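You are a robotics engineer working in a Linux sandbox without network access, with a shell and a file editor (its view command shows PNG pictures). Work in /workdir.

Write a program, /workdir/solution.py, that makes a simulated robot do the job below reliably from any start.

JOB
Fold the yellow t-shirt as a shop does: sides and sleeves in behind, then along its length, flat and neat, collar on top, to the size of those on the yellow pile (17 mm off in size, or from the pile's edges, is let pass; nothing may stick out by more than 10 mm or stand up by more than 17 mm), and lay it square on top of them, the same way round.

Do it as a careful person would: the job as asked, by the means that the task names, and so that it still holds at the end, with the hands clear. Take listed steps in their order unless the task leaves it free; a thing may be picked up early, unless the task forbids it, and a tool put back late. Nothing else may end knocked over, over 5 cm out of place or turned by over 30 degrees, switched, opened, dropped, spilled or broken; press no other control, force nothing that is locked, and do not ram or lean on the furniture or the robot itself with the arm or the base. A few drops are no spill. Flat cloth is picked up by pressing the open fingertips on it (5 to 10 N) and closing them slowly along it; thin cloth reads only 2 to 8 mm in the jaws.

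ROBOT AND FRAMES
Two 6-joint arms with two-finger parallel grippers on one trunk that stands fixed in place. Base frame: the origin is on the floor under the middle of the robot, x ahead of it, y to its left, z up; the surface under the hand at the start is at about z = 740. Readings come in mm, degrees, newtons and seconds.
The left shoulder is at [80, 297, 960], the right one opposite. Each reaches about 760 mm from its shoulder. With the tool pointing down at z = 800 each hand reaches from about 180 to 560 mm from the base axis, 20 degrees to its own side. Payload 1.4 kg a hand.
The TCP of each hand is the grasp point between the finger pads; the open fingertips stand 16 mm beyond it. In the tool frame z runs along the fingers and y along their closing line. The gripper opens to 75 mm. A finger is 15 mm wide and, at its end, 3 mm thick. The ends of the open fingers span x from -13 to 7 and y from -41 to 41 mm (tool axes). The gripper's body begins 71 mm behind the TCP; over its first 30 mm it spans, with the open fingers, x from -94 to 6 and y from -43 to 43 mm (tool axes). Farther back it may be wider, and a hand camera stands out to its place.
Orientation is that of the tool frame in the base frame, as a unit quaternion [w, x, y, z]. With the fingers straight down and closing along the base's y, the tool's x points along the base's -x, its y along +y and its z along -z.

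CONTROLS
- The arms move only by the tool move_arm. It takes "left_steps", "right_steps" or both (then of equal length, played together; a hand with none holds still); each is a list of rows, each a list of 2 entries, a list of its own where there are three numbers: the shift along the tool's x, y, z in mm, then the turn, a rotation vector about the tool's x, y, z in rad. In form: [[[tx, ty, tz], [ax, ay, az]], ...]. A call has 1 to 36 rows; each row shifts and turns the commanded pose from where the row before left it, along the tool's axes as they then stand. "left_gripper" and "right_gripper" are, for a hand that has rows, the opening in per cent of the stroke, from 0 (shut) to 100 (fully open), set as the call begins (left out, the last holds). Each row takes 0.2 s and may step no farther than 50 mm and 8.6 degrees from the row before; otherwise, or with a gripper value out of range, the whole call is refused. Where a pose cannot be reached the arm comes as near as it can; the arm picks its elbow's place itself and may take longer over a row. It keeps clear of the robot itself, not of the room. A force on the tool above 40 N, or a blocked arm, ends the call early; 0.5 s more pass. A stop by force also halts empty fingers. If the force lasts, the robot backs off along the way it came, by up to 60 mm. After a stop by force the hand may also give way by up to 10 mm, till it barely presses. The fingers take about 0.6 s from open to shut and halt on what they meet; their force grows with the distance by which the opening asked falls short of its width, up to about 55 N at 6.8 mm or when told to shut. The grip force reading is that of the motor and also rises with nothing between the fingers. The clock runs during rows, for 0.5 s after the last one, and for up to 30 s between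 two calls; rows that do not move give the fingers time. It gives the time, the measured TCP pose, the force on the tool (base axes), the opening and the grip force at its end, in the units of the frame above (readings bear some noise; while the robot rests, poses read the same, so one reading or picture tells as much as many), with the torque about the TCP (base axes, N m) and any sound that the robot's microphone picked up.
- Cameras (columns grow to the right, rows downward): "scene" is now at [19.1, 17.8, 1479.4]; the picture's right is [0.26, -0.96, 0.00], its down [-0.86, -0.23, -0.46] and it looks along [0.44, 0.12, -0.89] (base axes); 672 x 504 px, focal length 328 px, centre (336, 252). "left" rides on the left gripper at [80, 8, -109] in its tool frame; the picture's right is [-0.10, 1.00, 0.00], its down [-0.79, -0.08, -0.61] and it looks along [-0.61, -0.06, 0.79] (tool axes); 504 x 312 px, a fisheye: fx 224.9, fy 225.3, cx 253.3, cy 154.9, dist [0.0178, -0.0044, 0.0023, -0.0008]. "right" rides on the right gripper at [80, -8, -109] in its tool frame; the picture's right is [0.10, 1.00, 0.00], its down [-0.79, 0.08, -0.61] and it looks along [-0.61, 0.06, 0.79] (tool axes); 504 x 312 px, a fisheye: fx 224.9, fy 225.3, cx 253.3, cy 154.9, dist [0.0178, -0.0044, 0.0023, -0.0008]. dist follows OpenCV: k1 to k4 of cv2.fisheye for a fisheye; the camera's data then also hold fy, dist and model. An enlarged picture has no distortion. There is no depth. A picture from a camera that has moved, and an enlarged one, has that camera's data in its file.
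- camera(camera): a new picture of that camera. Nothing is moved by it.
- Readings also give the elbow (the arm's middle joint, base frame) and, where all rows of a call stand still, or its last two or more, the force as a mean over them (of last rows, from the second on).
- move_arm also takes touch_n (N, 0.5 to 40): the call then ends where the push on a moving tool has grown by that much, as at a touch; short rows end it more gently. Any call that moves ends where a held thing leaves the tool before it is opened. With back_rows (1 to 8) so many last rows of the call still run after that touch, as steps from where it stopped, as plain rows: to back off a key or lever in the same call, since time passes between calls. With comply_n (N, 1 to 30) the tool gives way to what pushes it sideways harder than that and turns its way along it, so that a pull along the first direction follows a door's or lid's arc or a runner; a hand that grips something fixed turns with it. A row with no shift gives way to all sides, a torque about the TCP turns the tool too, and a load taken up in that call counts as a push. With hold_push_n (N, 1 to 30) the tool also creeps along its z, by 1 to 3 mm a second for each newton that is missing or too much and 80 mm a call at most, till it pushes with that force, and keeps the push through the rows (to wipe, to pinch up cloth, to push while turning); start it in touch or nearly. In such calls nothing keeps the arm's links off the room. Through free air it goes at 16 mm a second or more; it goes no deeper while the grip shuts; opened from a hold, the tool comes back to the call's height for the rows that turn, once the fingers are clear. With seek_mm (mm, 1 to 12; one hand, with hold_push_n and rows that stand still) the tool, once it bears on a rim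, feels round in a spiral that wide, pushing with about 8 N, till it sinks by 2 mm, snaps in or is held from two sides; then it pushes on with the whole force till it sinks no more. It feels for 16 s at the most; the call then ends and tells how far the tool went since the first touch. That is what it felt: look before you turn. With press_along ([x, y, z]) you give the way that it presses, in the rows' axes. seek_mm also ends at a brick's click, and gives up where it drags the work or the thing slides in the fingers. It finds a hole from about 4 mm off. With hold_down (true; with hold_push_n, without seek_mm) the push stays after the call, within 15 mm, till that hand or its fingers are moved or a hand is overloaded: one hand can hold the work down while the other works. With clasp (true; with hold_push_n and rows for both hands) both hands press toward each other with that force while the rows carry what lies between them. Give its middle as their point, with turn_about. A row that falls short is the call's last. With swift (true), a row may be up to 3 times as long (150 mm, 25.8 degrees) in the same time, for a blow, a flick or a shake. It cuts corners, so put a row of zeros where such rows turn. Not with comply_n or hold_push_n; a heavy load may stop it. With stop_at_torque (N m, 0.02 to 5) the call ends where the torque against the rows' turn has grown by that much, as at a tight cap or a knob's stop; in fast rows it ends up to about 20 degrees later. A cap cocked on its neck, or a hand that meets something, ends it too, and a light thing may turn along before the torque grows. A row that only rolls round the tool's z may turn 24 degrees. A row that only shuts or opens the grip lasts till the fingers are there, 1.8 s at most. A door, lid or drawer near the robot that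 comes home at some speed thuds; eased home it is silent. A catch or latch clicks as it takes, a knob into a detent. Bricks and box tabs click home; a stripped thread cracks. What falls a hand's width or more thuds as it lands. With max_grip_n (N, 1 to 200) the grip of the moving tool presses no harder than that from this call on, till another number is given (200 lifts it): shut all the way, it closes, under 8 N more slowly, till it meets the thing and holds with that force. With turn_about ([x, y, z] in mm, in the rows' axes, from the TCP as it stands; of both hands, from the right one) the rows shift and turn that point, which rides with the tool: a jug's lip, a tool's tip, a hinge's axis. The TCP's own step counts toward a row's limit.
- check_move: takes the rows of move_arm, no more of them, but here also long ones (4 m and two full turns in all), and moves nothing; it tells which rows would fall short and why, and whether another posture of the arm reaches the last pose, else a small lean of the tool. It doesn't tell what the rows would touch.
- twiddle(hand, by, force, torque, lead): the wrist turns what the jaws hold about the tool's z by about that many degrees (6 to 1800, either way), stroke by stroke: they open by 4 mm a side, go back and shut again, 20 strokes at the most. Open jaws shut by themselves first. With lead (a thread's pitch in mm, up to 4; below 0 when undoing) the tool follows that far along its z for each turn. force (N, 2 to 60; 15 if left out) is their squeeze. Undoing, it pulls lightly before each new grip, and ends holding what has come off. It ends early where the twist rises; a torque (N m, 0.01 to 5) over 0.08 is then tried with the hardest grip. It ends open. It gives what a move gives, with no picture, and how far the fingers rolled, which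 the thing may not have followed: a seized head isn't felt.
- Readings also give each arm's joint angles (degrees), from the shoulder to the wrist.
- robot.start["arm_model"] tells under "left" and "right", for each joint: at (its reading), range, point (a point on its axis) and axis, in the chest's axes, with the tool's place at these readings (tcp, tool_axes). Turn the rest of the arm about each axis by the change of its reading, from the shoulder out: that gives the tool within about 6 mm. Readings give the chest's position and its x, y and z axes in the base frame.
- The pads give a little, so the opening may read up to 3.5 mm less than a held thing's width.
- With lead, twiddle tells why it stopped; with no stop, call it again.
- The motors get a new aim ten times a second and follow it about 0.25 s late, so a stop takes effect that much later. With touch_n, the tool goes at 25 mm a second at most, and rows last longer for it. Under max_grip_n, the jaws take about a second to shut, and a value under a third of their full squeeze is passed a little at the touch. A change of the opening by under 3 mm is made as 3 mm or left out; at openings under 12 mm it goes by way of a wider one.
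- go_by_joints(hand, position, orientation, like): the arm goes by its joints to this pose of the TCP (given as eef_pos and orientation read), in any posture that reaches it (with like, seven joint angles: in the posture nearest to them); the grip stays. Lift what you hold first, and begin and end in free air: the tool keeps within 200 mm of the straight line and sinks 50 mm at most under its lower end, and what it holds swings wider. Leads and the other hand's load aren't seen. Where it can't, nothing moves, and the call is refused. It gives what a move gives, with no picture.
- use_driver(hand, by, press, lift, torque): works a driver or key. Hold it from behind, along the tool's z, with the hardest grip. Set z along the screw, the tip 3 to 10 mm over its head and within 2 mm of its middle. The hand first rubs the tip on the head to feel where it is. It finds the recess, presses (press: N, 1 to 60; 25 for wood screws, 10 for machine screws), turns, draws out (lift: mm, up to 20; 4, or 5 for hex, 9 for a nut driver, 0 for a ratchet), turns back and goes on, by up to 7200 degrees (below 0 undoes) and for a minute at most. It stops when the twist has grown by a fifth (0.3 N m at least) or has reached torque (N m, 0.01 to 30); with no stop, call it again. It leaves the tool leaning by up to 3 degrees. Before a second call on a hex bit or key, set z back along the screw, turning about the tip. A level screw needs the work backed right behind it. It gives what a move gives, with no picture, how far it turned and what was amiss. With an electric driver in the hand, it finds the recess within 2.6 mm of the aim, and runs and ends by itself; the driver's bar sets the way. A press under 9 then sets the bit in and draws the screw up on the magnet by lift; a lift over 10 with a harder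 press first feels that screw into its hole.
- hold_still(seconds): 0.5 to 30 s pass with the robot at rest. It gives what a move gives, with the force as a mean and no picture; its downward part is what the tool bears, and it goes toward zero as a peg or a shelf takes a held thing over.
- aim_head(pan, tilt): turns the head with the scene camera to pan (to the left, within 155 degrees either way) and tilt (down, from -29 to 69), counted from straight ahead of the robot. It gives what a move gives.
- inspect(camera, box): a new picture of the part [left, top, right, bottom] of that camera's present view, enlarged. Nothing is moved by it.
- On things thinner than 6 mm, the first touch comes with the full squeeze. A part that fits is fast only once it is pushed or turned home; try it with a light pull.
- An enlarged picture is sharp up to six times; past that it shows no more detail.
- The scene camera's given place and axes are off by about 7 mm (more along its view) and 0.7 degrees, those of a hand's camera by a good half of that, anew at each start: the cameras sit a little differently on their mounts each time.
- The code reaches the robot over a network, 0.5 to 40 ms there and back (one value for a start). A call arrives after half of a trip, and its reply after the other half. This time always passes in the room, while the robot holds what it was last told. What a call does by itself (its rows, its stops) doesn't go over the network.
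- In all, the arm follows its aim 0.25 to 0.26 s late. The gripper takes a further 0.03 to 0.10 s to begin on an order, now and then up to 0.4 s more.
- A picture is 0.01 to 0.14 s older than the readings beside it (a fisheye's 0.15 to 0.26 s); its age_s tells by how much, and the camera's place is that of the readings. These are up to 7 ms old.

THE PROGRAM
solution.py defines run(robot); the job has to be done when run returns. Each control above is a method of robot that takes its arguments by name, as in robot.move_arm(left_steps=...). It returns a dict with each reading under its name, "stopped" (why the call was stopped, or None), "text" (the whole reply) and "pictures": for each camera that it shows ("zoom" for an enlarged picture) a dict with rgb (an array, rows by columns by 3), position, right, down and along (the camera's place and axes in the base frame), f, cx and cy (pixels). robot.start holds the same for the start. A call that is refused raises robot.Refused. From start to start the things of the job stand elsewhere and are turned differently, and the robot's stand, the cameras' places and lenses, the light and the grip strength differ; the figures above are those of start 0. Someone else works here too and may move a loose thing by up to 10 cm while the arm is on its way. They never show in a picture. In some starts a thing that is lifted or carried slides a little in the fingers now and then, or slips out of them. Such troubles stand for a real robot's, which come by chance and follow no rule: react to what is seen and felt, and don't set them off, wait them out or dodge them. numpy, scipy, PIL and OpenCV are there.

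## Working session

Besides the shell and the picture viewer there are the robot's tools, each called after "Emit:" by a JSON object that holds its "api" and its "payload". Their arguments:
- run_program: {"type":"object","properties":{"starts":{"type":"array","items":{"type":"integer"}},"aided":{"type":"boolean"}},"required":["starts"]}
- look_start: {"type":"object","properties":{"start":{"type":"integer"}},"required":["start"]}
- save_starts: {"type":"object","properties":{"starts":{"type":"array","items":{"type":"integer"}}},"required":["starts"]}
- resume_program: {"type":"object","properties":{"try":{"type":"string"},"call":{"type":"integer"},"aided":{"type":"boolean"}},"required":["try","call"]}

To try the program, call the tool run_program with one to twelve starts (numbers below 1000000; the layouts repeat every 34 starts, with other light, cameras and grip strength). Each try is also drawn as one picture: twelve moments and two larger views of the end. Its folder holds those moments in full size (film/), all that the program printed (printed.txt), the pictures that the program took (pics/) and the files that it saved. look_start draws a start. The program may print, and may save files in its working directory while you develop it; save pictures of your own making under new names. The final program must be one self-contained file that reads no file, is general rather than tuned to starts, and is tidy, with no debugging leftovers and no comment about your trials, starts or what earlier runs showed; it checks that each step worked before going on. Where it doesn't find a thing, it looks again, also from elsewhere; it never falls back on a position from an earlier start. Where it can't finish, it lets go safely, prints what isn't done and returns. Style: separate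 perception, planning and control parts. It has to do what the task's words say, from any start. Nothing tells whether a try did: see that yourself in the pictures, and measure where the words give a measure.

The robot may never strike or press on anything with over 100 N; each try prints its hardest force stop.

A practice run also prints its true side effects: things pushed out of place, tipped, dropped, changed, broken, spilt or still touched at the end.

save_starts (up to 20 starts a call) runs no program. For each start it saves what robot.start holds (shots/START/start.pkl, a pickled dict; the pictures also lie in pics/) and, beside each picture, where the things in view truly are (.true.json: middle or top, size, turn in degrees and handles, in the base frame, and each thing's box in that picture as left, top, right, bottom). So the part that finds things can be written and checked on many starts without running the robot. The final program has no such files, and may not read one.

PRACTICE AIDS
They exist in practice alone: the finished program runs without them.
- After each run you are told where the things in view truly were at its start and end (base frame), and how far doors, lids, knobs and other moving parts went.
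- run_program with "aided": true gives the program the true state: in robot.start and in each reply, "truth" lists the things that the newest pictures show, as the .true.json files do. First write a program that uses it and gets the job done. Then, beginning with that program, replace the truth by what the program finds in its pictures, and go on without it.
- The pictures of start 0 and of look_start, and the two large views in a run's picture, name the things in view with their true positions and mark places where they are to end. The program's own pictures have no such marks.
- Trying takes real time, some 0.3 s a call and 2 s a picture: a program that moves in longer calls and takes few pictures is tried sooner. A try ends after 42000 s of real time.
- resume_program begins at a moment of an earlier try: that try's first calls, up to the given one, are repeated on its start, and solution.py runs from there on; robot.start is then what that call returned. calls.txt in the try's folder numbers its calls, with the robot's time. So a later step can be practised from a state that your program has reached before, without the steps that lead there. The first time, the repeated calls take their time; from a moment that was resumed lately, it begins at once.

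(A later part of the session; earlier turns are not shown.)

```bash
cd /workdir/dev; ls -la; wc -l head.py per.py per2.py per3.py kin.py ctl.py dbg.py job11.py p19.py; cat mk.sh; cat /tmp/fk.sh
```

```text
total 1580
drwxr-xr-x 2 agent agent   4096 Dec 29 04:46 .
drwxr-xr-x 8 agent agent   4096 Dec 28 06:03 ..
-rw-r--r-- 1 agent agent   2309 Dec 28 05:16 base.py
-rw-r--r-- 1 agent agent 957351 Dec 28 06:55 coll.pkl
-rw-r--r-- 1 agent agent  15602 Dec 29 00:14 ctl.py
-rw-r--r-- 1 agent agent   3960 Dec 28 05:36 ctl0.py
-rw-r--r-- 1 agent agent  14362 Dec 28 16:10 ctl1.py
-rw-r--r-- 1 agent agent   1497 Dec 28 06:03 dbg.py
-rw-r--r-- 1 agent agent   3083 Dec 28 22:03 fake.py
-rw-r--r-- 1 agent agent   1528 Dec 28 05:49 fit1.py
-rw-r--r-- 1 agent agent   1279 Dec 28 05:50 fit2.py
-rw-r--r-- 1 agent agent   1256 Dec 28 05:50 fit3.py
-rw-r--r-- 1 agent agent    572 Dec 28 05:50 fit4.py
-rw-r--r-- 1 agent agent   1381 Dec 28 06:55 fit5.py
-rw-r--r-- 1 agent agent   1825 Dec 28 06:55 fit6.py
-rw-r--r-- 1 agent agent   1464 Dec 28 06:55 fit7.py
-rw-r--r-- 1 agent agent   1123 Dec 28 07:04 fit8.py
-rw-r--r-- 1 agent agent   1276 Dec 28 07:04 fit9.py
-rw-r--r-- 1 agent agent    248 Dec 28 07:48 head.py
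-rw-r--r-- 1 agent agent   7731 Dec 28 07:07 job0.py
-rw-r--r-- 1 agent agent  11730 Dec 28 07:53 job1.py
-rw-r--r-- 1 agent agent  23505 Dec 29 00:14 job10.py
-rw-r--r-- 1 agent agent  25923 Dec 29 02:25 job11.py
-rw-r--r-- 1 agent agent  16595 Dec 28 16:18 job2.py
-rw-r--r-- 1 agent agent   6353 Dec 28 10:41 job3.py
-rw-r--r-- 1 agent agent   6700 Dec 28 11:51 job4.py
-rw-r--r-- 1 agent agent   6316 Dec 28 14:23 job5.py
-rw-r--r-- 1 agent agent  10037 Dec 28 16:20 job6.py
-rw-r--r-- 1 agent agent  10812 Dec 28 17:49 job7.py
-rw-r--r-- 1 agent agent  15190 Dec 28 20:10 job8.py
-rw-r--r-- 1 agent agent  18548 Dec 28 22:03 job9.py
-rw-r--r-- 1 agent agent  10284 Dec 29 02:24 kin.py
-rw-r--r-- 1 agent agent   6844 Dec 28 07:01 kin0.py
-rw-r--r-- 1 agent agent   9518 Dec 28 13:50 kin1.py
-rw-r--r-- 1 agent agent   9851 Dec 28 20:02 kin2.py
-rw-r--r-- 1 agent agent   9979 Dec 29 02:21 kin3.py
-rwxr-xr-x 1 agent agent    127 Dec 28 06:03 mk.sh
-rw-r--r-- 1 agent agent   3599 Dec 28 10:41 p10.py
-rw-r--r-- 1 agent agent   4530 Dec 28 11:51 p11.py
-rw-r--r-- 1 agent agent   3844 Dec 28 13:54 p12.py
-rw-r--r-- 1 agent agent   1195 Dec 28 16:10 p13.py
-rw-r--r-- 1 agent agent   4568 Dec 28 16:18 p14.py
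-rw-r--r-- 1 agent agent   4410 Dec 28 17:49 p15.py
-rw-r--r-- 1 agent agent   3235 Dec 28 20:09 p16.py
-rw-r--r-- 1 agent agent   3249 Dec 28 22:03 p17.py
-rw-r--r-- 1 agent agent   3446 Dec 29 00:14 p18.py
-rw-r--r-- 1 agent agent   3480 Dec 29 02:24 p19.py
-rw-r--r-- 1 agent agent    900 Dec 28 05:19 p2.py
-rw-r--r-- 1 agent agent   1137 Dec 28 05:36 p3.py
-rw-r--r-- 1 agent agent   1365 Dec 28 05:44 p4.py
-rw-r--r-- 1 agent agent   9198 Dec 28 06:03 p5.py
-rw-r--r-- 1 agent agent   2858 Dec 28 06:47 p6.py
-rw-r--r-- 1 agent agent   1963 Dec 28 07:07 p7.py
-rw-r--r-- 1 agent agent   2473 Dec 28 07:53 p8.py
-rw-r--r-- 1 agent agent   2985 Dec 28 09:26 p9.py
-rw-r--r-- 1 agent agent   1028 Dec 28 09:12 p9a.py
-rw-r--r-- 1 agent agent  16890 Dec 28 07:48 per.py
-rw-r--r-- 1 agent agent   3066 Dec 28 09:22 per2.py
-rw-r--r-- 1 agent agent   3819 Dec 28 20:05 per3.py
-rw-r--r-- 1 agent agent    765 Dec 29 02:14 pk.py
-rw-r--r-- 1 agent agent   1302 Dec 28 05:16 probe1.py
-rw-r--r-- 1 agent agent    653 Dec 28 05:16 reach.py
-rw-r--r-- 1 agent agent   4364 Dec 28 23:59 stereo.py
-rw-r--r-- 1 agent agent   1320 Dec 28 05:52 t1.py
-rw-r--r-- 1 agent agent    819 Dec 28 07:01 t10.py
-rw-r--r-- 1 agent agent   1028 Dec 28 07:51 t11.py
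-rw-r--r-- 1 agent agent   1329 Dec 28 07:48 t12.py
-rw-r--r-- 1 agent agent    948 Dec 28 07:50 t13.py
-rw-r--r-- 1 agent agent   1304 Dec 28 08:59 t14.py
-rw-r--r-- 1 agent agent    785 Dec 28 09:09 t15.py
-rw-r--r-- 1 agent agent   1328 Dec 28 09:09 t16.py
-rw-r--r-- 1 agent agent   1111 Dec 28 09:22 t17.py
-rw-r--r-- 1 agent agent   1053 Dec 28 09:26 t18.py
-rw-r--r-- 1 agent agent    895 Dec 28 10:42 t19.py
-rw-r--r-- 1 agent agent   1264 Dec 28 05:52 t2.py
-rw-r--r-- 1 agent agent   1529 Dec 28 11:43 t20.py
-rw-r--r-- 1 agent agent   1345 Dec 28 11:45 t21.py
-rw-r--r-- 1 agent agent   1336 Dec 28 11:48 t22.py
-rw-r--r-- 1 agent agent   1403 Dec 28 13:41 t23.py
-rw-r--r-- 1 agent agent    771 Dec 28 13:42 t24.py
-rw-r--r-- 1 agent agent    853 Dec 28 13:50 t25.py
-rw-r--r-- 1 agent agent    673 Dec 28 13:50 t26.py
-rw-r--r-- 1 agent agent    590 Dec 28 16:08 t27.py
-rw-r--r-- 1 agent agent   1655 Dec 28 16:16 t28.py
-rw-r--r-- 1 agent agent   1019 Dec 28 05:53 t3.py
-rw-r--r-- 1 agent agent   1217 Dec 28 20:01 t30.py
-rw-r--r-- 1 agent agent   1228 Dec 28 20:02 t31.py
-rw-r--r-- 1 agent agent    983 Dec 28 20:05 t32.py
-rw-r--r-- 1 agent agent    514 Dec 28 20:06 t33.py
-rw-r--r-- 1 agent agent   1169 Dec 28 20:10 t34.py
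-rw-r--r-- 1 agent agent   1085 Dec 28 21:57 t35.py
-rw-r--r-- 1 agent agent    756 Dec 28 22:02 t36.py
-rw-r--r-- 1 agent agent   1460 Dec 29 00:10 t37.py
-rw-r--r-- 1 agent agent    640 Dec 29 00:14 t38.py
-rw-r--r-- 1 agent agent   1876 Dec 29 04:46 t39.py
-rw-r--r-- 1 agent agent   1389 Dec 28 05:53 t4.py
-rw-r--r-- 1 agent agent    939 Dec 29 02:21 t40.py
-rw-r--r-- 1 agent agent    679 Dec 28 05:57 t5.py
-rw-r--r-- 1 agent agent    622 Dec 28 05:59 t6.py
-rw-r--r-- 1 agent agent   1168 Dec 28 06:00 t7.py
-rw-r--r-- 1 agent agent    361 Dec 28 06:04 t8.py
-rw-r--r-- 1 agent agent    883 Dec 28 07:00 t9.py
-rw-r--r-- 1 agent agent    946 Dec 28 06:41 tops.py
-rw-r--r-- 1 agent agent   3129 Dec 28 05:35 viz.py
-rw-r--r-- 1 agent agent    650 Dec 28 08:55 zs.py
    9 head.py
  358 per.py
   57 per2.py
   71 per3.py
  199 kin.py
  300 ctl.py
   24 dbg.py
  353 job11.py
   53 p19.py
 1424 total
#!/bin/sh
cd /workdir/dev; cat head.py per.py kin.py ctl.py dbg.py "$@" > ../solution.py; python3 -m py_compile ../solution.py
#!/bin/sh
cd /workdir/dev
for s in "$@"; do echo "== $s"; python3 fake.py $s 2>&1 | tail -3; grep -E "hard|drag at|PLAN|stage at|travel|SHORT|^[0-9]:" /tmp/fake_start$s/log.txt | sed -E 's/^([0-9]:).*/\1/' | cut -c1-200; done
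```

```bash
cd /workdir/dev; cat head.py per.py per2.py
```

```text
import copy
from dataclasses import astuple, dataclass, replace

import cv2
import numpy as np
from scipy import ndimage
from scipy.optimize import least_squares
from scipy.spatial import cKDTree
from scipy.spatial.transform import Rotation as Rot

# ---------------------------------------------------------------- perception

TABLE_Z = 740.0
CLOTH_Z = 742.0


class Camera:
    """A picture with its lens and its pose in the base frame."""

    def __init__(self, picture):
        self.rgb = picture["rgb"]
        self.position = np.array(picture["position"], float)
        axes = np.array([picture["right"], picture["down"], picture["along"]], float).T
        self.axes = Rot.from_matrix(axes).as_matrix()
        self.focal = np.array([picture["f"], picture.get("fy", picture["f"])], float)
        self.centre = np.array([picture["cx"], picture["cy"]], float) - 0.5
        self.dist = np.array(picture["dist"]) if picture.get("model") == "fisheye" else None

    def moved(self, change, pivot=None):
        """The camera shifted by change[:3] (mm) and turned by change[3:] (rad) about the pivot."""
        other = copy.copy(self)
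        turn = Rot.from_rotvec(change[3:]).as_matrix()
        pivot = self.position if pivot is None else pivot
        other.position = pivot + turn @ (self.position - pivot) + change[:3]
        other.axes = turn @ self.axes
        return other

    def _bend(self, angle):
        return 1 + sum(k * angle ** (2 * i + 2) for i, k in enumerate(self.dist))

    def project(self, points):
        local = (np.asarray(points, float) - self.position) @ self.axes
        if self.dist is None:
            return self.centre + self.focal * local[..., :2] / local[..., 2:]
        radius = np.linalg.norm(local[..., :2], axis=-1, keepdims=True) + 1e-9
        angle = np.arctan2(radius, local[..., 2:])
        return self.centre + self.focal * local[..., :2] / radius * angle * self._bend(angle)

    def local_rays(self, pixels):
        flat = (np.asarray(pixels, float) - self.centre) / self.focal
        if self.dist is None:
            rays = np.concatenate([flat, np.ones_like(flat[..., :1])], -1)
            return rays / np.linalg.norm(rays, axis=-1, keepdims=True)
        radius = np.linalg.norm(flat, axis=-1, keepdims=True) + 1e-9
        angle = radius
        for _ in range(5):
            angle = radius / self._bend(angle)
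        return np.concatenate([flat / radius * np.sin(angle), np.cos(angle)], -1)

    def hit(self, local_rays, z):
        """Where rays meet the level plane at height z."""
        rays = local_rays @ self.axes.T
        return self.position[:2] + rays[..., :2] * (z - self.position[2]) / np.minimum(rays[..., 2:], -0.02)


def yellowness(rgb):
    """Green against blue with the tone curve undone, so that sun and shade read alike."""
    level = cv2.GaussianBlur(rgb.astype(np.float32), (0, 0), 0.8)
    light = np.log((level + 6) / (268 - level))
    return light[..., 1] - light[..., 2]


class Grid:
    """A view from above: rows run against x, columns against y."""

    def __init__(self, x_range=(60, 960), y_range=(-760, 700), cell=1.5):
        self.x1, self.y1, self.cell = x_range[1], y_range[1], cell
        self.xy = np.stack(np.meshgrid(np.arange(x_range[1], x_range[0], -cell),
                                       np.arange(y_range[1], y_range[0], -cell), indexing="ij"), -1)

    def index(self, xy):
        """(column, row) of base-frame points."""
        xy = np.asarray(xy, float)
        return np.stack([self.y1 - xy[..., 1], self.x1 - xy[..., 0]], -1) / self.cell

    def point(self, index):
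        index = np.asarray(index, float) * self.cell
        return np.stack([self.x1 - index[..., 1], self.y1 - index[..., 0]], -1)

    def render(self, camera, image, z):
        pixels = camera.project(np.dstack([self.xy, np.full(self.xy.shape[:2], z)])).astype(np.float32)
        return cv2.remap(image, pixels[..., 0], pixels[..., 1], cv2.INTER_LINEAR)

    def fill(self, polygon):
        mask = np.zeros(self.xy.shape[:2], np.uint8)
        cv2.fillPoly(mask, [np.round(self.index(polygon) * 16).astype(np.int32)], 1, shift=4)
        return mask

    def sample(self, image, xy):
        at = self.index(xy)
        return ndimage.map_coordinates(image, [at[..., 1], at[..., 0]], order=1, mode="nearest")

    def distance(self, mask):
        """Signed distance (mm) to the edge of the mask, below zero inside."""
        mask = mask.astype(np.uint8)
        outside = cv2.distanceTransform(1 - mask, cv2.DIST_L2, cv2.DIST_MASK_PRECISE)
        inside = cv2.distanceTransform(mask, cv2.DIST_L2, cv2.DIST_MASK_PRECISE)
        return cv2.GaussianBlur((outside - inside + mask - 0.5) * self.cell, (0, 0), 1.0)


def direction(degrees):
    return np.array([np.cos(np.radians(degrees)), np.sin(np.radians(degrees))])


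def bearing(way):
    return float(np.degrees(np.arctan2(way[1], way[0])))


class Frame:
    """A place on the table: u runs from hem to collar, v to the left of that."""

    def __init__(self, origin, angle):
        self.origin, self.angle = np.array(origin, float), float(angle)
        self.u, self.v = direction(angle), direction(angle + 90)

    def at(self, u, v):
        return self.origin + np.multiply.outer(u, self.u) + np.multiply.outer(v, self.v)

    def local(self, xy):
        return (np.asarray(xy) - self.origin) @ np.array([self.u, self.v]).T


# Half the outline of the flat shirt, (u, v) in mm from the middle of the hem.
HALF_OUTLINE = np.array([(0, 164.5), (259, 165), (261, 169), (251, 195), (252, 204), (330, 256), (339, 255),
                         (363, 216), (388, 170), (406, 127), (430, 65), (442, 53), (433, 42), (428, 22), (427, 0)])
OUTLINE = np.vstack([HALF_OUTLINE, HALF_OUTLINE[-2::-1] * (1, -1)])


def cloth_level(yellow, where):
    """The yellowness half way between the table's and the cloth's."""
    values = yellow[where]
    level = 0.8
    for _ in range(3):
        if (values > level).sum() < 50 or (values < level).sum() < 50:
            break
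        level = (np.median(values[values > level]) + np.median(values[values < level])) / 2
    return float(np.clip(level, 0.55, 1.15))


def edge_rays(camera):
    """Rays (camera axes) to the places where cloth meets table, leaving out the dark robot."""
    yellow = yellowness(camera.rgb)
    bright = cv2.GaussianBlur(camera.rgb.max(2).astype(np.float32), (0, 0), 0.8)
    level = cloth_level(yellow, bright > 70)
    cloth = yellow > level
    if not (cloth & (bright > 70)).any():
        return np.zeros((0, 3))
    dark = bright < 0.5 * np.percentile(bright[cloth & (bright > 70)], 25)
    usable = ~ndimage.binary_dilation(dark, iterations=4)
    pixels = []
    for axis, (a, b) in enumerate(((np.s_[:, :-1], np.s_[:, 1:]), (np.s_[:-1], np.s_[1:]))):
        rows, columns = np.nonzero((cloth[a] != cloth[b]) & usable[a])
        found = np.c_[columns, rows].astype(float)
        first, second = yellow[a][rows, columns], yellow[b][rows, columns]
        found[:, axis] += (level - first) / (second - first)
        pixels.append(found)
    return camera.local_rays(np.vstack(pixels))


def register(camera, grid, field, prior, pivot=None, z=CLOTH_Z):
    """Move the camera till the cloth edges that it sees lie on those of the distance field.

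    Returns the move, its covariance, and the share and number of edge points that then agree.
    """
    rays = edge_rays(camera)
    rays = rays[(rays @ camera.axes.T)[:, 2] < -0.15]
    rays = rays[np.abs(grid.sample(field, camera.hit(rays, z))) < 80]
    rays = rays[::max(1, len(rays) // 500)]
    change = np.zeros(6)
    if len(rays) < 30:
        return change, prior, 0.0, 0
    steps = np.diag([0.3] * 3 + [0.001] * 3)
    belief = np.linalg.inv(prior)
    for width in (40, 30, 20, 14, 10, 7, 5, 4, 3, 2.5, 2, 2, 2):
        gap = grid.sample(field, camera.moved(change, pivot).hit(rays, z))
        slope = np.array([(grid.sample(field, camera.moved(change + s, pivot).hit(rays, z)) - gap) / s.sum()
                          for s in steps]).T
        noise = np.maximum(np.linalg.norm(slope[:, 3:], axis=1) / camera.focal[0], 1.0)
        weight = 1 / (1 + (gap / noise / width) ** 2) ** 2 / noise ** 2 / (4 * width ** 2)
        normal = slope.T @ (weight[:, None] * slope) + belief
        change -= np.linalg.solve(normal, slope.T @ (weight * gap) + belief @ change)
    agree = np.abs(gap) < 2.5 * noise
    return change, np.linalg.inv(normal), float(agree.mean()), int(agree.sum())


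def fingertip_pixel(camera, expected):
    """The point of the dark finger near the expected pixel, or None where it doesn't stand out."""
    column, row = np.round(expected).astype(int)
    left, top = column - 24, row - 24
    window = cv2.GaussianBlur(camera.rgb.max(2).astype(np.float32), (0, 0), 0.7)[top:top + 60, left:left + 49]
    finger, ground = np.percentile(window[-15:], 10), np.percentile(window[:8], 10)
    if ground < 1.7 * finger + 10:
        return None
    labels, count = ndimage.label(window < (finger + ground) / 2)
    if not labels[-1].any():
        return None
    rows, columns = np.nonzero(labels == np.bincount(labels[-1])[1:].argmax() + 1)
    point = rows <= rows.min() + 2
    if rows.min() < 3 or point.sum() > 24:
        return None
    return np.array([columns[point].mean() + left, rows.min() + top])


class View:
    """What the scene camera shows of the table, seen from above."""

    def __init__(self, cameras, z=CLOTH_Z):
        self.grid, self.cameras = Grid(), cameras
        self.cloth = self.mask(z)

    def image(self, make, z):
        """One top view from all pictures; later, closer ones lie over earlier ones."""
        merged = None
        for camera in self.cameras:
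            layer = self.grid.render(camera, make(camera.rgb), z)
            seen = self.grid.render(camera, np.ones(camera.rgb.shape[:2], np.float32), z) > 0.999
            if merged is None:
                merged = layer
            merged[seen] = layer[seen]
        return merged

    def mask(self, z):
        """Yellow cloth, as if all of it lay at height z."""
        yellow = self.image(yellowness, z)
        colour = cv2.GaussianBlur(self.image(lambda rgb: rgb.astype(np.float32), z), (0, 0), 2)
        lit = colour.max(2) > 45
        mask = (yellow > cloth_level(yellow, lit)) & lit & (colour[..., 1] > 0.56 * colour[..., 0])
        return ndimage.binary_fill_holes(ndimage.binary_opening(mask, iterations=2))

    def blob(self, near, z=None):
        """The patch of cloth that covers most of the given polygon, or None."""
        labels, _ = ndimage.label(self.cloth if z is None else self.mask(z))
        counts = np.bincount(labels[self.grid.fill(near) > 0], minlength=2)[1:]
        return labels == counts.argmax() + 1 if counts.max() > 500 else None

    def contour(self, mask):
        contours, _ = cv2.findContours(mask.astype(np.uint8), cv2.RETR_EXTERNAL, cv2.CHAIN_APPROX_NONE)
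        return self.grid.point(max(contours, key=len)[:, 0])


def find_flat_shirt(view):
    """The frame of the spread-out shirt and the share of its outline that is seen, by template search."""
    grid, step = view.grid, 4
    coarse = cv2.resize(view.cloth.astype(np.float32), None, fx=1 / step, fy=1 / step, interpolation=cv2.INTER_AREA)
    size = 60
    coarse = cv2.copyMakeBorder(coarse, size, size, size, size, cv2.BORDER_CONSTANT) - 0.5
    best = (-np.inf,)
    for angle in range(-180, 180, 4):
        shape = Frame((0, 0), angle).at(OUTLINE[:, 0] - 220, OUTLINE[:, 1])
        body = np.zeros((2 * size + 1, 2 * size + 1), np.uint8)
        cv2.fillPoly(body, [np.round(size - shape[:, ::-1] / (grid.cell * step)).astype(np.int32)], 1)
        rim = cv2.dilate(body, np.ones((7, 7), np.uint8)) - body
        _, score, _, place = cv2.minMaxLoc(cv2.matchTemplate(coarse, body - rim.astype(np.float32), cv2.TM_CCORR))
        best = max(best, (score, angle, place))
    _, angle, place = best
    middle = grid.point((np.array(place) + 0.5) * step)
    return fit_outline(view, Frame(middle - 220 * direction(angle), angle), OUTLINE)


def fit_outline(view, frame, outline, mask=None):
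    """Shift and turn the frame till the outline lies on the cloth's edge; also gives the share that does."""
    field = view.grid.distance(view.cloth if mask is None else mask)
    points = along_outline(outline, 5)

    def gaps(x):
        return view.grid.sample(field, Frame(x[:2], x[2]).at(*points.T))

    x = np.r_[frame.origin, frame.angle]
    for width in (12, 4):
        x = least_squares(gaps, x, loss="cauchy", f_scale=width, x_scale=[1, 1, 0.2], diff_step=None).x
    return Frame(x[:2], x[2]), float((np.abs(gaps(x)) < 8).mean())


def patch(view, mask, frame, u_range=(-60, 520), v_range=(-300, 300)):
    """The mask resampled in the frame's own axes, a millimetre a cell, with the u and v of its rows and columns."""
    u, v = np.arange(*u_range, dtype=float), np.arange(*v_range, dtype=float)
    return view.grid.sample(mask.astype(np.float32), frame.at(*np.meshgrid(u, v, indexing="ij"))) > 0.5, u, v


def side_edge(view, mask, frame, side, u_range):
    """u and v along the cloth's left (side 1) or right (side -1) edge."""
    cells, u, v = patch(view, mask, frame, u_range)
    rows = cells.any(1)
    return u[rows], side * np.where(cells[rows], side * v, -np.inf).max(1)


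def end_edge(view, mask, frame, end, v_range):
    """v and u along the cloth's collar-side (end 1) or hem-side (end -1) edge."""
    cells, u, v = patch(view, mask, frame, v_range=v_range)
    columns = cells.any(0)
    return v[columns], end * np.where(cells[:, columns].T, end * u, -np.inf).max(1)


def line_fit(x, y):
    """Slope and offset of a line through the points, little swayed by bumps."""
    fit = np.polyfit(x, y, 1)
    for _ in range(5):
        fit = np.polyfit(x, y, 1, w=1 / np.hypot(1, (y - np.polyval(fit, x)) / 3))
    return fit


def square_up(view, mask, frame, length):
    """The frame moved onto a folded piece: u along its side edges, the origin in the middle of its near end."""
    for _ in range(2):
        left, right = (line_fit(*side_edge(view, mask, frame, side, (20, length - 45))) for side in (1, -1))
        slope, offset = (left + right) / 2
        frame = Frame(frame.at(0, offset), frame.angle + np.degrees(np.arctan(slope)))
        frame = Frame(frame.at(np.median(end_edge(view, mask, frame, -1, (-70, 70))[1]), 0), frame.angle)
    return frame


def along_outline(outline, spacing):
    return np.vstack([np.linspace(a, b, max(1, int(np.linalg.norm(b - a) / spacing)), endpoint=False)
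                      for a, b in zip(outline, np.roll(outline, -1, 0))])


def outward_normals(ring, reach):
    tangent = np.roll(ring, -reach, 0) - np.roll(ring, reach, 0)
    area = (ring[:, 0] * np.roll(ring[:, 1], -1) - ring[:, 1] * np.roll(ring[:, 0], -1)).sum()
    return np.sign(area) * tangent[:, ::-1] * (1, -1) / (np.linalg.norm(tangent, axis=1, keepdims=True) + 1e-9)


class Shape:
    """An outline bent smoothly onto the cloth's edge: tells where each point of the pattern has got to."""

    KNOTS = np.array([(u, v) for u in (0, 110, 220, 330, 440) for v in (-260, -130, 0, 130, 260)], float)
    FREEDOM = np.r_[40, 25, 25, [9] * len(KNOTS)]

    def __init__(self, edge, frame, outline):
        self.start, self.weights = frame, np.zeros((len(self.FREEDOM), 2))
        points, edge = along_outline(outline, 5), frame.local(edge)
        edge_normals, basis = outward_normals(edge, 4)[::3], self._basis(points)
        edge = edge[::3]
        for width in (30, 30, 20, 20, 14, 10, 10, 7, 7, 5, 5, 4, 4):
            bent = points + basis @ self.weights
            normals = outward_normals(bent, 1)
            ours, theirs = np.c_[bent, width * normals], np.c_[edge, width * edge_normals]
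            i = np.r_[np.arange(len(bent)), cKDTree(ours).query(theirs)[1]]
            j = np.r_[cKDTree(theirs).query(ours)[1], np.arange(len(edge))]
            gaps = np.linalg.norm(edge[j] - bent[i], axis=1)
            trust = 1 / (1 + (gaps / width) ** 2) / width
            ways = np.vstack([normals[i], 0.15 * normals[i, ::-1] * (1, -1)]) * np.tile(trust, 2)[:, None]
            rows = (np.tile(basis[i], (2, 1))[:, :, None] * ways[:, None]).reshape(len(ways), -1)
            wanted = (np.tile(edge[j] - points[i], (2, 1)) * ways).sum(1)
            self.weights = np.linalg.solve(rows.T @ rows + 4 * np.eye(rows.shape[1]), rows.T @ wanted).reshape(-1, 2)
        self.share = float((gaps < 8).mean())
        self.strain = float(np.abs(self.weights[1:]).max())
        middle = self.at(np.array([0.0, 430.0]), np.zeros(2))
        self.frame = Frame(middle[0], frame.angle + bearing(np.diff(frame.local(middle), axis=0)[0]))

    def _basis(self, points):
        bumps = np.exp(-((points[..., None, :] - self.KNOTS) ** 2).sum(-1) / (2 * 110 ** 2))
        return np.concatenate([np.ones_like(points[..., :1]), (points - (220, 0)) / 200, bumps], -1) * self.FREEDOM

    def at(self, u, v):
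        points = np.stack([u, v], -1).astype(float)
        return self.start.at(*(points + self._basis(points) @ self.weights).T)

PILE_LENGTH, PILE_WIDTH, PILE_Z = 229.0, 189.0, 773.0
# Half the outline of a folded shirt, (u, v) in mm from the middle of its fold.
HALF_FOLDED = np.array([(0, 0), (1, 50), (9, 85), (25, 91), (200, 91), (204, 88), (213, 62), (221, 50), (214, 38), (210, 0)])
FOLDED = np.vstack([HALF_FOLDED, HALF_FOLDED[-2:0:-1] * (1, -1)])


def centred(middle, angle, length):
    return Frame(np.asarray(middle, float) - length / 2 * direction(angle), angle)


def match_outline(grid, evidence, outline, angles):
    """The frame in which the outline holds most of the evidence and has least of it around."""
    step, size, middle = 4, 60, outline[:, 0].max() / 2
    coarse = cv2.resize(evidence.astype(np.float32), None, fx=1 / step, fy=1 / step, interpolation=cv2.INTER_AREA)
    coarse = cv2.copyMakeBorder(coarse, size, size, size, size, cv2.BORDER_CONSTANT, value=-0.5)
    best = (-np.inf,)
    for angle in angles:
        shape = Frame((0, 0), angle).at(outline[:, 0] - middle, outline[:, 1])
        body = np.zeros((2 * size + 1, 2 * size + 1), np.uint8)
        cv2.fillPoly(body, [np.round(size - shape[:, ::-1] / (grid.cell * step)).astype(np.int32)], 1)
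        rim = cv2.dilate(body, np.ones((7, 7), np.uint8)) - body
        _, score, _, place = cv2.minMaxLoc(cv2.matchTemplate(coarse, body - rim.astype(np.float32), cv2.TM_CCORR))
        best = max(best, (score, angle, place))
    _, angle, place = best
    return centred(grid.point((np.array(place) + 0.5) * step), angle, 2 * middle)


def seen_at(camera, xy, z, plane):
    """Where points at height z appear in a top view that is drawn for the height of the plane."""
    foot, height = camera.position[:2], camera.position[2]
    return foot + (xy - foot) * (height - plane) / (height - z)


def find_pile(view, shirt):
    """The frame of the pile's top shirt and the share of its outline that is seen; the shirt's polygon is left out."""
    grid, camera, top = view.grid, view.cameras[-1], PILE_Z - 5
    mask = view.mask(top)
    unknown = cv2.dilate(grid.fill(seen_at(camera, shirt, CLOTH_Z, top)), np.ones((9, 9), np.uint8)) > 0
    unknown |= grid.fill(seen_at(camera, PLATE_TOP, PLATE[1, 2], top)) > 0
    frame = match_outline(grid, np.where(unknown, -0.1, mask - 0.5), FOLDED, range(-90, 90, 4))
    field, points = grid.distance(mask & ~unknown), along_outline(FOLDED, 4)
    facing = ((camera.position[:2] - frame.at(*points.T)) * (outward_normals(points, 3) @ [frame.u, frame.v])).sum(1) > 0
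    clear = grid.sample(grid.distance(unknown), frame.at(*points.T)) > 20

    def gaps(x):
        edge = Frame(x[:2], x[2]).at(*points.T)
        edge[facing] = seen_at(camera, edge[facing], TABLE_Z + 4, top)
        return (grid.sample(field, edge) * np.where(facing, 0.3, 1.0))[clear]

    x = np.r_[frame.origin, frame.angle]
    for width in (12, 3):
        x = least_squares(gaps, x, loss="cauchy", f_scale=width, x_scale=[1, 1, 0.4]).x
    return Frame(x[:2], x[2]), float((np.abs(gaps(x)) < 6).mean())


PLATE_TOP = np.array([(-120, -415), (163, -415), (163, 415), (-120, 415)], float)
```

```bash
cd /workdir/dev; cat per3.py kin.py
```

```text
def sample_picture(camera, image, frame, u, v, z):
    """The image as seen from above on the level plane at z: rows along u, columns along v."""
    xy = frame.at(*np.meshgrid(u, v, indexing="ij"))
    pixels = camera.project(np.dstack([xy, np.broadcast_to(z, xy.shape[:2])])).astype(np.float32)
    return cv2.remap(image, pixels[..., 0], pixels[..., 1], cv2.INTER_LINEAR)


def ink(rgb):
    """1 on the print, which is darker and less red than the cloth round it; 0 on cloth, table and robot."""
    level = cv2.GaussianBlur(rgb.astype(np.float32), (0, 0), 1.0)
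    light = np.log((level + 6) / (268 - level))
    red, yellow = light[..., 0] - light[..., 1], light[..., 1] - light[..., 2]
    cloth = (yellow > 0.8) & (level[..., 0] > 60)
    if not cloth.any():
        return np.zeros_like(red)
    pale = np.clip((np.median(red[cloth]) - red - 0.15) / 0.3, 0, 1)
    coloured = np.clip((yellow - 0.2 * np.median(yellow[cloth])) / 0.1, 0, 1)
    return pale * coloured * (light[..., 1] < np.percentile(light[..., 1][cloth], 80))


class Print:
    """The print on the folded shirt, by which the shirt is followed where its edges don't stand out."""

    U, V, CELL = (6, 170), (-57, 58), 1.5

    def __init__(self, camera, frame, z):
        self.template = self._patch(camera, ink(camera.rgb), frame, z, 0)

    def _patch(self, camera, image, frame, z, margin):
        u, v = (np.arange(a - margin, b + margin, self.CELL) for a, b in (self.U, self.V))
        return cv2.GaussianBlur(sample_picture(camera, image, frame, u, v, z), (0, 0), 1.2)

    def find(self, camera, guess, z, reach=45, turn=24):
        """The shirt's frame and how well the print matches there (1 at best)."""
        image, found = ink(camera.rgb), []
        for angle in guess.angle + np.arange(-turn, turn + 1, 1.5):
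            frame = centred(guess.at(100, 0), angle, 200)
            scores = cv2.matchTemplate(self._patch(camera, image, frame, z, reach), self.template, cv2.TM_CCOEFF_NORMED)
            _, score, _, (column, row) = cv2.minMaxLoc(np.nan_to_num(scores))
            found.append((score, angle, *frame.at(100 + row * self.CELL - reach, column * self.CELL - reach)))
        found = np.array(found)
        _, angle, x, y = np.average(found, 0, np.exp((found[:, 0] - found[:, 0].max()) / 0.015))
        return centred((x, y), angle, 200), float(found[:, 0].max())


def follow_edges(view, mask, model, guess, reach=45, turn=21):
    """The frame in which most of the model's outline (u, v and outward normal) lies on edges between cloth and table."""
    grid = view.grid
    bright = cv2.GaussianBlur(view.image(lambda rgb: rgb.max(2).astype(np.float32), CLOTH_Z), (0, 0), 1.0)
    dark = ndimage.binary_dilation(bright < 0.5 * np.percentile(bright[mask], 25), iterations=3) & ~mask
    field = grid.distance(mask)
    points, normals = model[:, :2], model[:, 2:]
    pivot = points.mean(0)

    def place(x):
        frame = Frame((0, 0), guess.angle + x[2])
        return Frame(guess.at(*(pivot + x[:2])) - frame.at(*pivot), frame.angle)

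    def gaps(x):
        frame = place(x)
        hidden = grid.sample(dark.astype(np.float32), frame.at(*(points + 5 * normals).T)) > 0.5
        return np.where(hidden, 4.0, grid.sample(field, frame.at(*points.T)))

    starts = [(du, dv, da) for du in (-0.6 * reach, 0, 0.6 * reach) for dv in (-0.6 * reach, 0, 0.6 * reach)
              for da in (-0.5 * turn, 0.5 * turn)]
    fits = [least_squares(gaps, x, loss="cauchy", f_scale=6, x_scale=[1, 1, 0.6], max_nfev=15) for x in
            sorted(starts, key=lambda x: np.minimum(np.abs(gaps(np.array(x))), 25).sum())[:3]]
    x = least_squares(gaps, min(fits, key=lambda fit: fit.cost).x, loss="cauchy", f_scale=2.5, x_scale=[1, 1, 0.6], max_nfev=15).x
    return place(x), float((np.abs(gaps(x)) < 3.5).mean())

# ---------------------------------------------------------------- kinematics

HANDS = ("left", "right")
OTHER = {"left": "right", "right": "left"}
UP = np.array([0.0, 0.0, 1.0])
TIP = np.array([-2.0, 0.0, 16.0])          # middle of the fingers' ends, tool axes
TIP_HALF_WIDTH = 8.0
PLATE = np.array([[-120.0, -415.0, 820.0], [163.0, 415.0, 882.0]])      # the slab that carries the arms
JOINT_LIMITS = np.radians([[-130, 130], [-60, 105], [34, 152], [-81, 81], [12, 168], [-112, 112]])
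# Balls (link, x, y, z, radius) that hold an arm: upper arm, forearm, wrist and hand, each in its own axes.
ARM_BALLS = np.array([[0, 0, 0, 0, 50], [0, 65, 0, 2, 44], [0, 132, 0, 0, 50], [0, 201, 0, 0, 48], [0, 280, 0, 2, 60],
                      [1, 61, 0, 26, 46], [1, 31, 0, 58, 85], [1, 115, 0, 10, 40], [1, 162, 0, 0, 30],
                      [1, 211, 0, 18, 42], [1, 250, 0, -22, 39], [2, 14, 0, -2, 49], [2, 96, 0, 24, 35],
                      [3, 85, 0, -118, 18], [3, 40, 0, -115, 10], [3, -85, 53, -64, 15], [3, -85, -53, -64, 15],
                      [3, -46, 0, -159, 32], [3, -44, 0, -100, 35], [3, -15, 45, -48, 15], [3, -15, -45, -48, 15],
                      [3, -3, 30, 0, 10], [3, -3, -30, 0, 10]])
ARM_GAP = 38.0
PLATE_GAP = 18.0
JOINT_STEP = 0.25
# Balls (x, y, z, radius; tool axes) round the camera, the gripper's body and the wrist.
HAND_BALLS = np.array([[80, 0, -109, 27], [40, 0, -115, 12], [-88, 37, -80, 10], [-88, -37, -80, 10],
                       [0, 37, -80, 10], [0, -37, -80, 10], [-44, 0, -140, 45], [-44, 0, -205, 52]], float)


def turn_matrix(axis, angle):
    return cv2.Rodrigues(np.asarray(axis, float) * angle)[0]


def quaternion_matrix(q):
    return Rot.from_quat([q[1], q[2], q[3], q[0]]).as_matrix()


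def cross(a, b):
    return a[..., [1, 2, 0]] * b[..., [2, 0, 1]] - a[..., [2, 0, 1]] * b[..., [1, 2, 0]]


def ball_gaps(a, b):
    return np.linalg.norm(a[:, None] - b[None], axis=2) - ARM_BALLS[:, 4, None] - ARM_BALLS[:, 4]


@dataclass
class Goal:
    """Where the fingertips are to be, and how the hand should stand (degrees).

    The jaws close across the heading. Lean points the fingers along the heading, tilt points them to its left.
    Slack 0 holds tilt and heading fast, slack 1 lets them yield to the reach; the lean always yields.
    A firm goal (1) keeps an edge that was pinched at this lean pointing along the heading, whatever else yields.
    """
    tip: np.ndarray
    heading: float
    lean: float = 0.0
    tilt: float = 0.0
    slack: float = 0.0
    floor: float = TABLE_Z
    firm: float = 0.0

    def toward(self, other, share):
        return Goal(*(a + (b - a) * share for a, b in zip(astuple(self), astuple(other))))

    def but(self, shift=(0, 0, 0), **changes):
        return replace(self, tip=self.tip + np.asarray(shift, float), **changes)


class Chain:
    """One arm's joints and links."""

    JOINTS = [0, 1, 3, 4, 5, 6]

    def __init__(self, start, hand):
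        model = start["arm_model"][hand]
        chest_axes, chest = np.array(start["chest axes"]), np.array(start["chest position"])
        self.zero = np.radians(np.array(model["at"])[self.JOINTS])
        self.points = np.array(model["point"])[self.JOINTS] @ chest_axes + chest
        axes = np.array(model["axis"])[self.JOINTS] @ chest_axes
        self.axes = axes / np.linalg.norm(axes, axis=1, keepdims=True)
        self.tcp = np.array(start[hand + "_eef_pos"], float)
        self.tool = quaternion_matrix(start[hand + "_orientation"])
        self.shift, self.offsets = np.zeros(3), np.zeros(6)
        self.side = 1 if hand == "left" else -1
        self.caution = 0            # raised to keep farther from the joints' ends and from the other arm

    def forward(self, q, shift=0.0):
        """TCP, tool axes, and a point on and the axis of each joint."""
        turn, place, points, axes = np.eye(3), np.zeros(3) + shift, [], []
        for axis, point, angle in zip(self.axes, self.points, q - self.zero):
            points.append(turn @ point + place)
            axes.append(turn @ axis)
            turn = turn @ turn_matrix(axis, angle)
            place = points[-1] - turn @ point
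        return turn @ self.tcp + place, turn @ self.tool, np.array(points), np.array(axes)

    def tip(self, q):
        tcp, tool, _, _ = self.forward(q, self.shift)
        return tcp + tool @ TIP - UP * TIP_HALF_WIDTH * abs(tool[2, 0])

    def goal(self, q, near_heading):
        """The goal that this posture fulfils."""
        tool = self.forward(q)[1]
        heading = np.degrees(np.arctan2(-tool[0, 1], tool[1, 1]))
        heading = near_heading + (heading - near_heading + 180) % 360 - 180
        return Goal(self.tip(q), heading, np.degrees(np.arctan2(-tool[2, 0], -tool[2, 2])),
                    np.degrees(np.arcsin(tool[2, 1])))

    def balls(self, q):
        """Centres of the ARM_BALLS, as the robot itself reckons them."""
        tcp, tool, points, axes = self.forward(q - self.offsets)
        along = np.diff(points[1:5], axis=0)
        along /= np.linalg.norm(along, axis=1, keepdims=True)
        frames = np.r_[np.stack([along, np.tile(axes[1], (3, 1)), cross(along, axes[1])], -1), [tool]]
        link = ARM_BALLS[:, 0]
        return np.r_[points[1:4], [tcp]][link] + np.einsum("kij,kj->ki", frames[link], ARM_BALLS[:, 1:4])

    def _errors(self, q, goal, other, before):
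        """Weighted misses of the goal, of the joint limits and of the clearances, and their slopes."""
        tcp, tool, points, axes = self.forward(q, self.shift)
        ahead, left = np.r_[direction(goal.heading), 0], np.r_[direction(goal.heading + 90), 0]
        end = tcp + tool @ TIP
        misses = [(end - UP * TIP_HALF_WIDTH * abs(tool[2, 0]) - goal.tip) / 0.3]
        slopes = [cross(axes, end - points).T / 0.3]
        tilt, lean = np.radians(goal.tilt), np.radians(goal.lean)
        upright = UP * np.cos(tilt) - left * np.sin(tilt)
        beside = ahead * np.cos(lean) + upright * np.sin(lean)
        squares = (tool[:, 1], upright, 0.7 + 14 * goal.slack), (tool[:, 1], ahead, 3 + 12 * goal.slack), (tool[:, 2], beside, 15)
        if goal.firm > 0.5:
            edge = tool[:, 2] * np.sin(lean) - tool[:, 0] * np.cos(lean)
            squares = (tool[:, 1], upright, 6), (edge, left, 1), (edge, UP, 5)
        for axis, normal, give in squares:
            misses.append([axis @ normal / np.radians(give)])
            slopes.append([cross(axes, axis) @ normal / np.radians(give)])
        beyond = q - self.offsets - np.clip(q - self.offsets, *(JOINT_LIMITS + self.caution * np.radians([3, -3])).T)
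        if before is not None:
            beyond += q - np.clip(q, before - JOINT_STEP, before + JOINT_STEP)
        misses.append(beyond / 0.005)
        slopes.append(np.diag(beyond != 0) / 0.005)
        centres = tcp + HAND_BALLS[:, :3] @ tool.T
        for centre, room in zip(centres, centres[:, 2] - goal.floor - HAND_BALLS[:, 3] - 10):
            if room < 0:
                misses.append([room])
                slopes.append([cross(axes, centre - points) @ UP])
        own = self.balls(q) if other is not None or end[0] < 360 else None
        if own is not None:
            off_plate = own - np.clip(own, *PLATE)
            off_plate[~off_plate.any(1)] = (1e-3, 0, 0)
            rooms = np.linalg.norm(off_plate, axis=1) - ARM_BALLS[:, 4] - PLATE_GAP - 8 * self.caution
            for i in np.nonzero((rooms < 0) & (ARM_BALLS[:, 0] == 3))[0]:
                misses.append([rooms[i]])
                slopes.append([cross(axes, own[i] - points) @ off_plate[i] / np.linalg.norm(off_plate[i])])
        if other is not None:
            gaps = ball_gaps(own, other) - 12 * self.caution
            for i in np.nonzero(gaps.min(1) < ARM_GAP)[0]:
                way = own[i] - other[gaps[i].argmin()]
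                moving = np.arange(6) < (2, 3, 4, 6)[ARM_BALLS[i, 0]]
                misses.append([(gaps[i].min() - ARM_GAP) / 2])
                slopes.append([cross(axes, own[i] - points) @ way / np.linalg.norm(way) * moving / 2])
        return np.concatenate(misses), np.vstack(slopes)

    def guess(self, goal):
        """A rough posture for the goal."""
        base = self.points[0]
        toward = bearing(goal.tip - base)
        roll = (goal.heading - toward + 180) % 360 - 180
        return np.radians([toward * np.sign(self.axes[0, 2]), 35, 95, 40, 90, np.clip(roll, -105, 105) * self.side])

    def solve(self, goal, q=None, other=None, before=None):
        """The posture that best meets the goal, and its miss (under 10 is good).

        It keeps clear of the other arm's balls, and within one row's step of the posture before.
        """
        q = self.guess(goal) if q is None else q
        misses, slopes = self._errors(q, goal, other, before)
        damping = 2.0
        for _ in range(60):
            step = -np.linalg.solve(slopes.T @ slopes + damping * np.eye(6), slopes.T @ misses)
            step *= min(1.0, 0.15 / (np.abs(step).max() + 1e-12))
            q = q + step
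            misses, slopes = self._errors(q, goal, other, before)
            if np.abs(step).max() < 3e-4:
                break
            damping *= 1.18
        return q, float(misses @ misses)


def solve_both(chains, goals, postures, steady=False):
    """Postures for the hands that have goals, clear of each other; the worst miss; and the gap between the arms."""
    before, postures, misses = postures if steady else {}, dict(postures), {}
    for hand, goal in goals.items():
        postures[hand], misses[hand] = chains[hand].solve(goal, postures.get(hand), None, before.get(hand))
    for _ in range(4):
        balls = {hand: chains[hand].balls(postures[hand]) for hand in HANDS}
        gap = ball_gaps(*balls.values()).min()
        if gap - 12 * chains["left"].caution > ARM_GAP - 4:
            break
        for hand, goal in goals.items():
            free = postures[hand]
            best, misses[hand] = chains[hand].solve(goal, free, balls[OTHER[hand]], before.get(hand))
            postures[hand] = best if len(goals) == 1 or _ > 0 or hand != next(iter(goals)) else (best + free) / 2
            balls[hand] = chains[hand].balls(postures[hand])
    return postures, max(misses.values()), float(ball_gaps(*balls.values()).min())
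```

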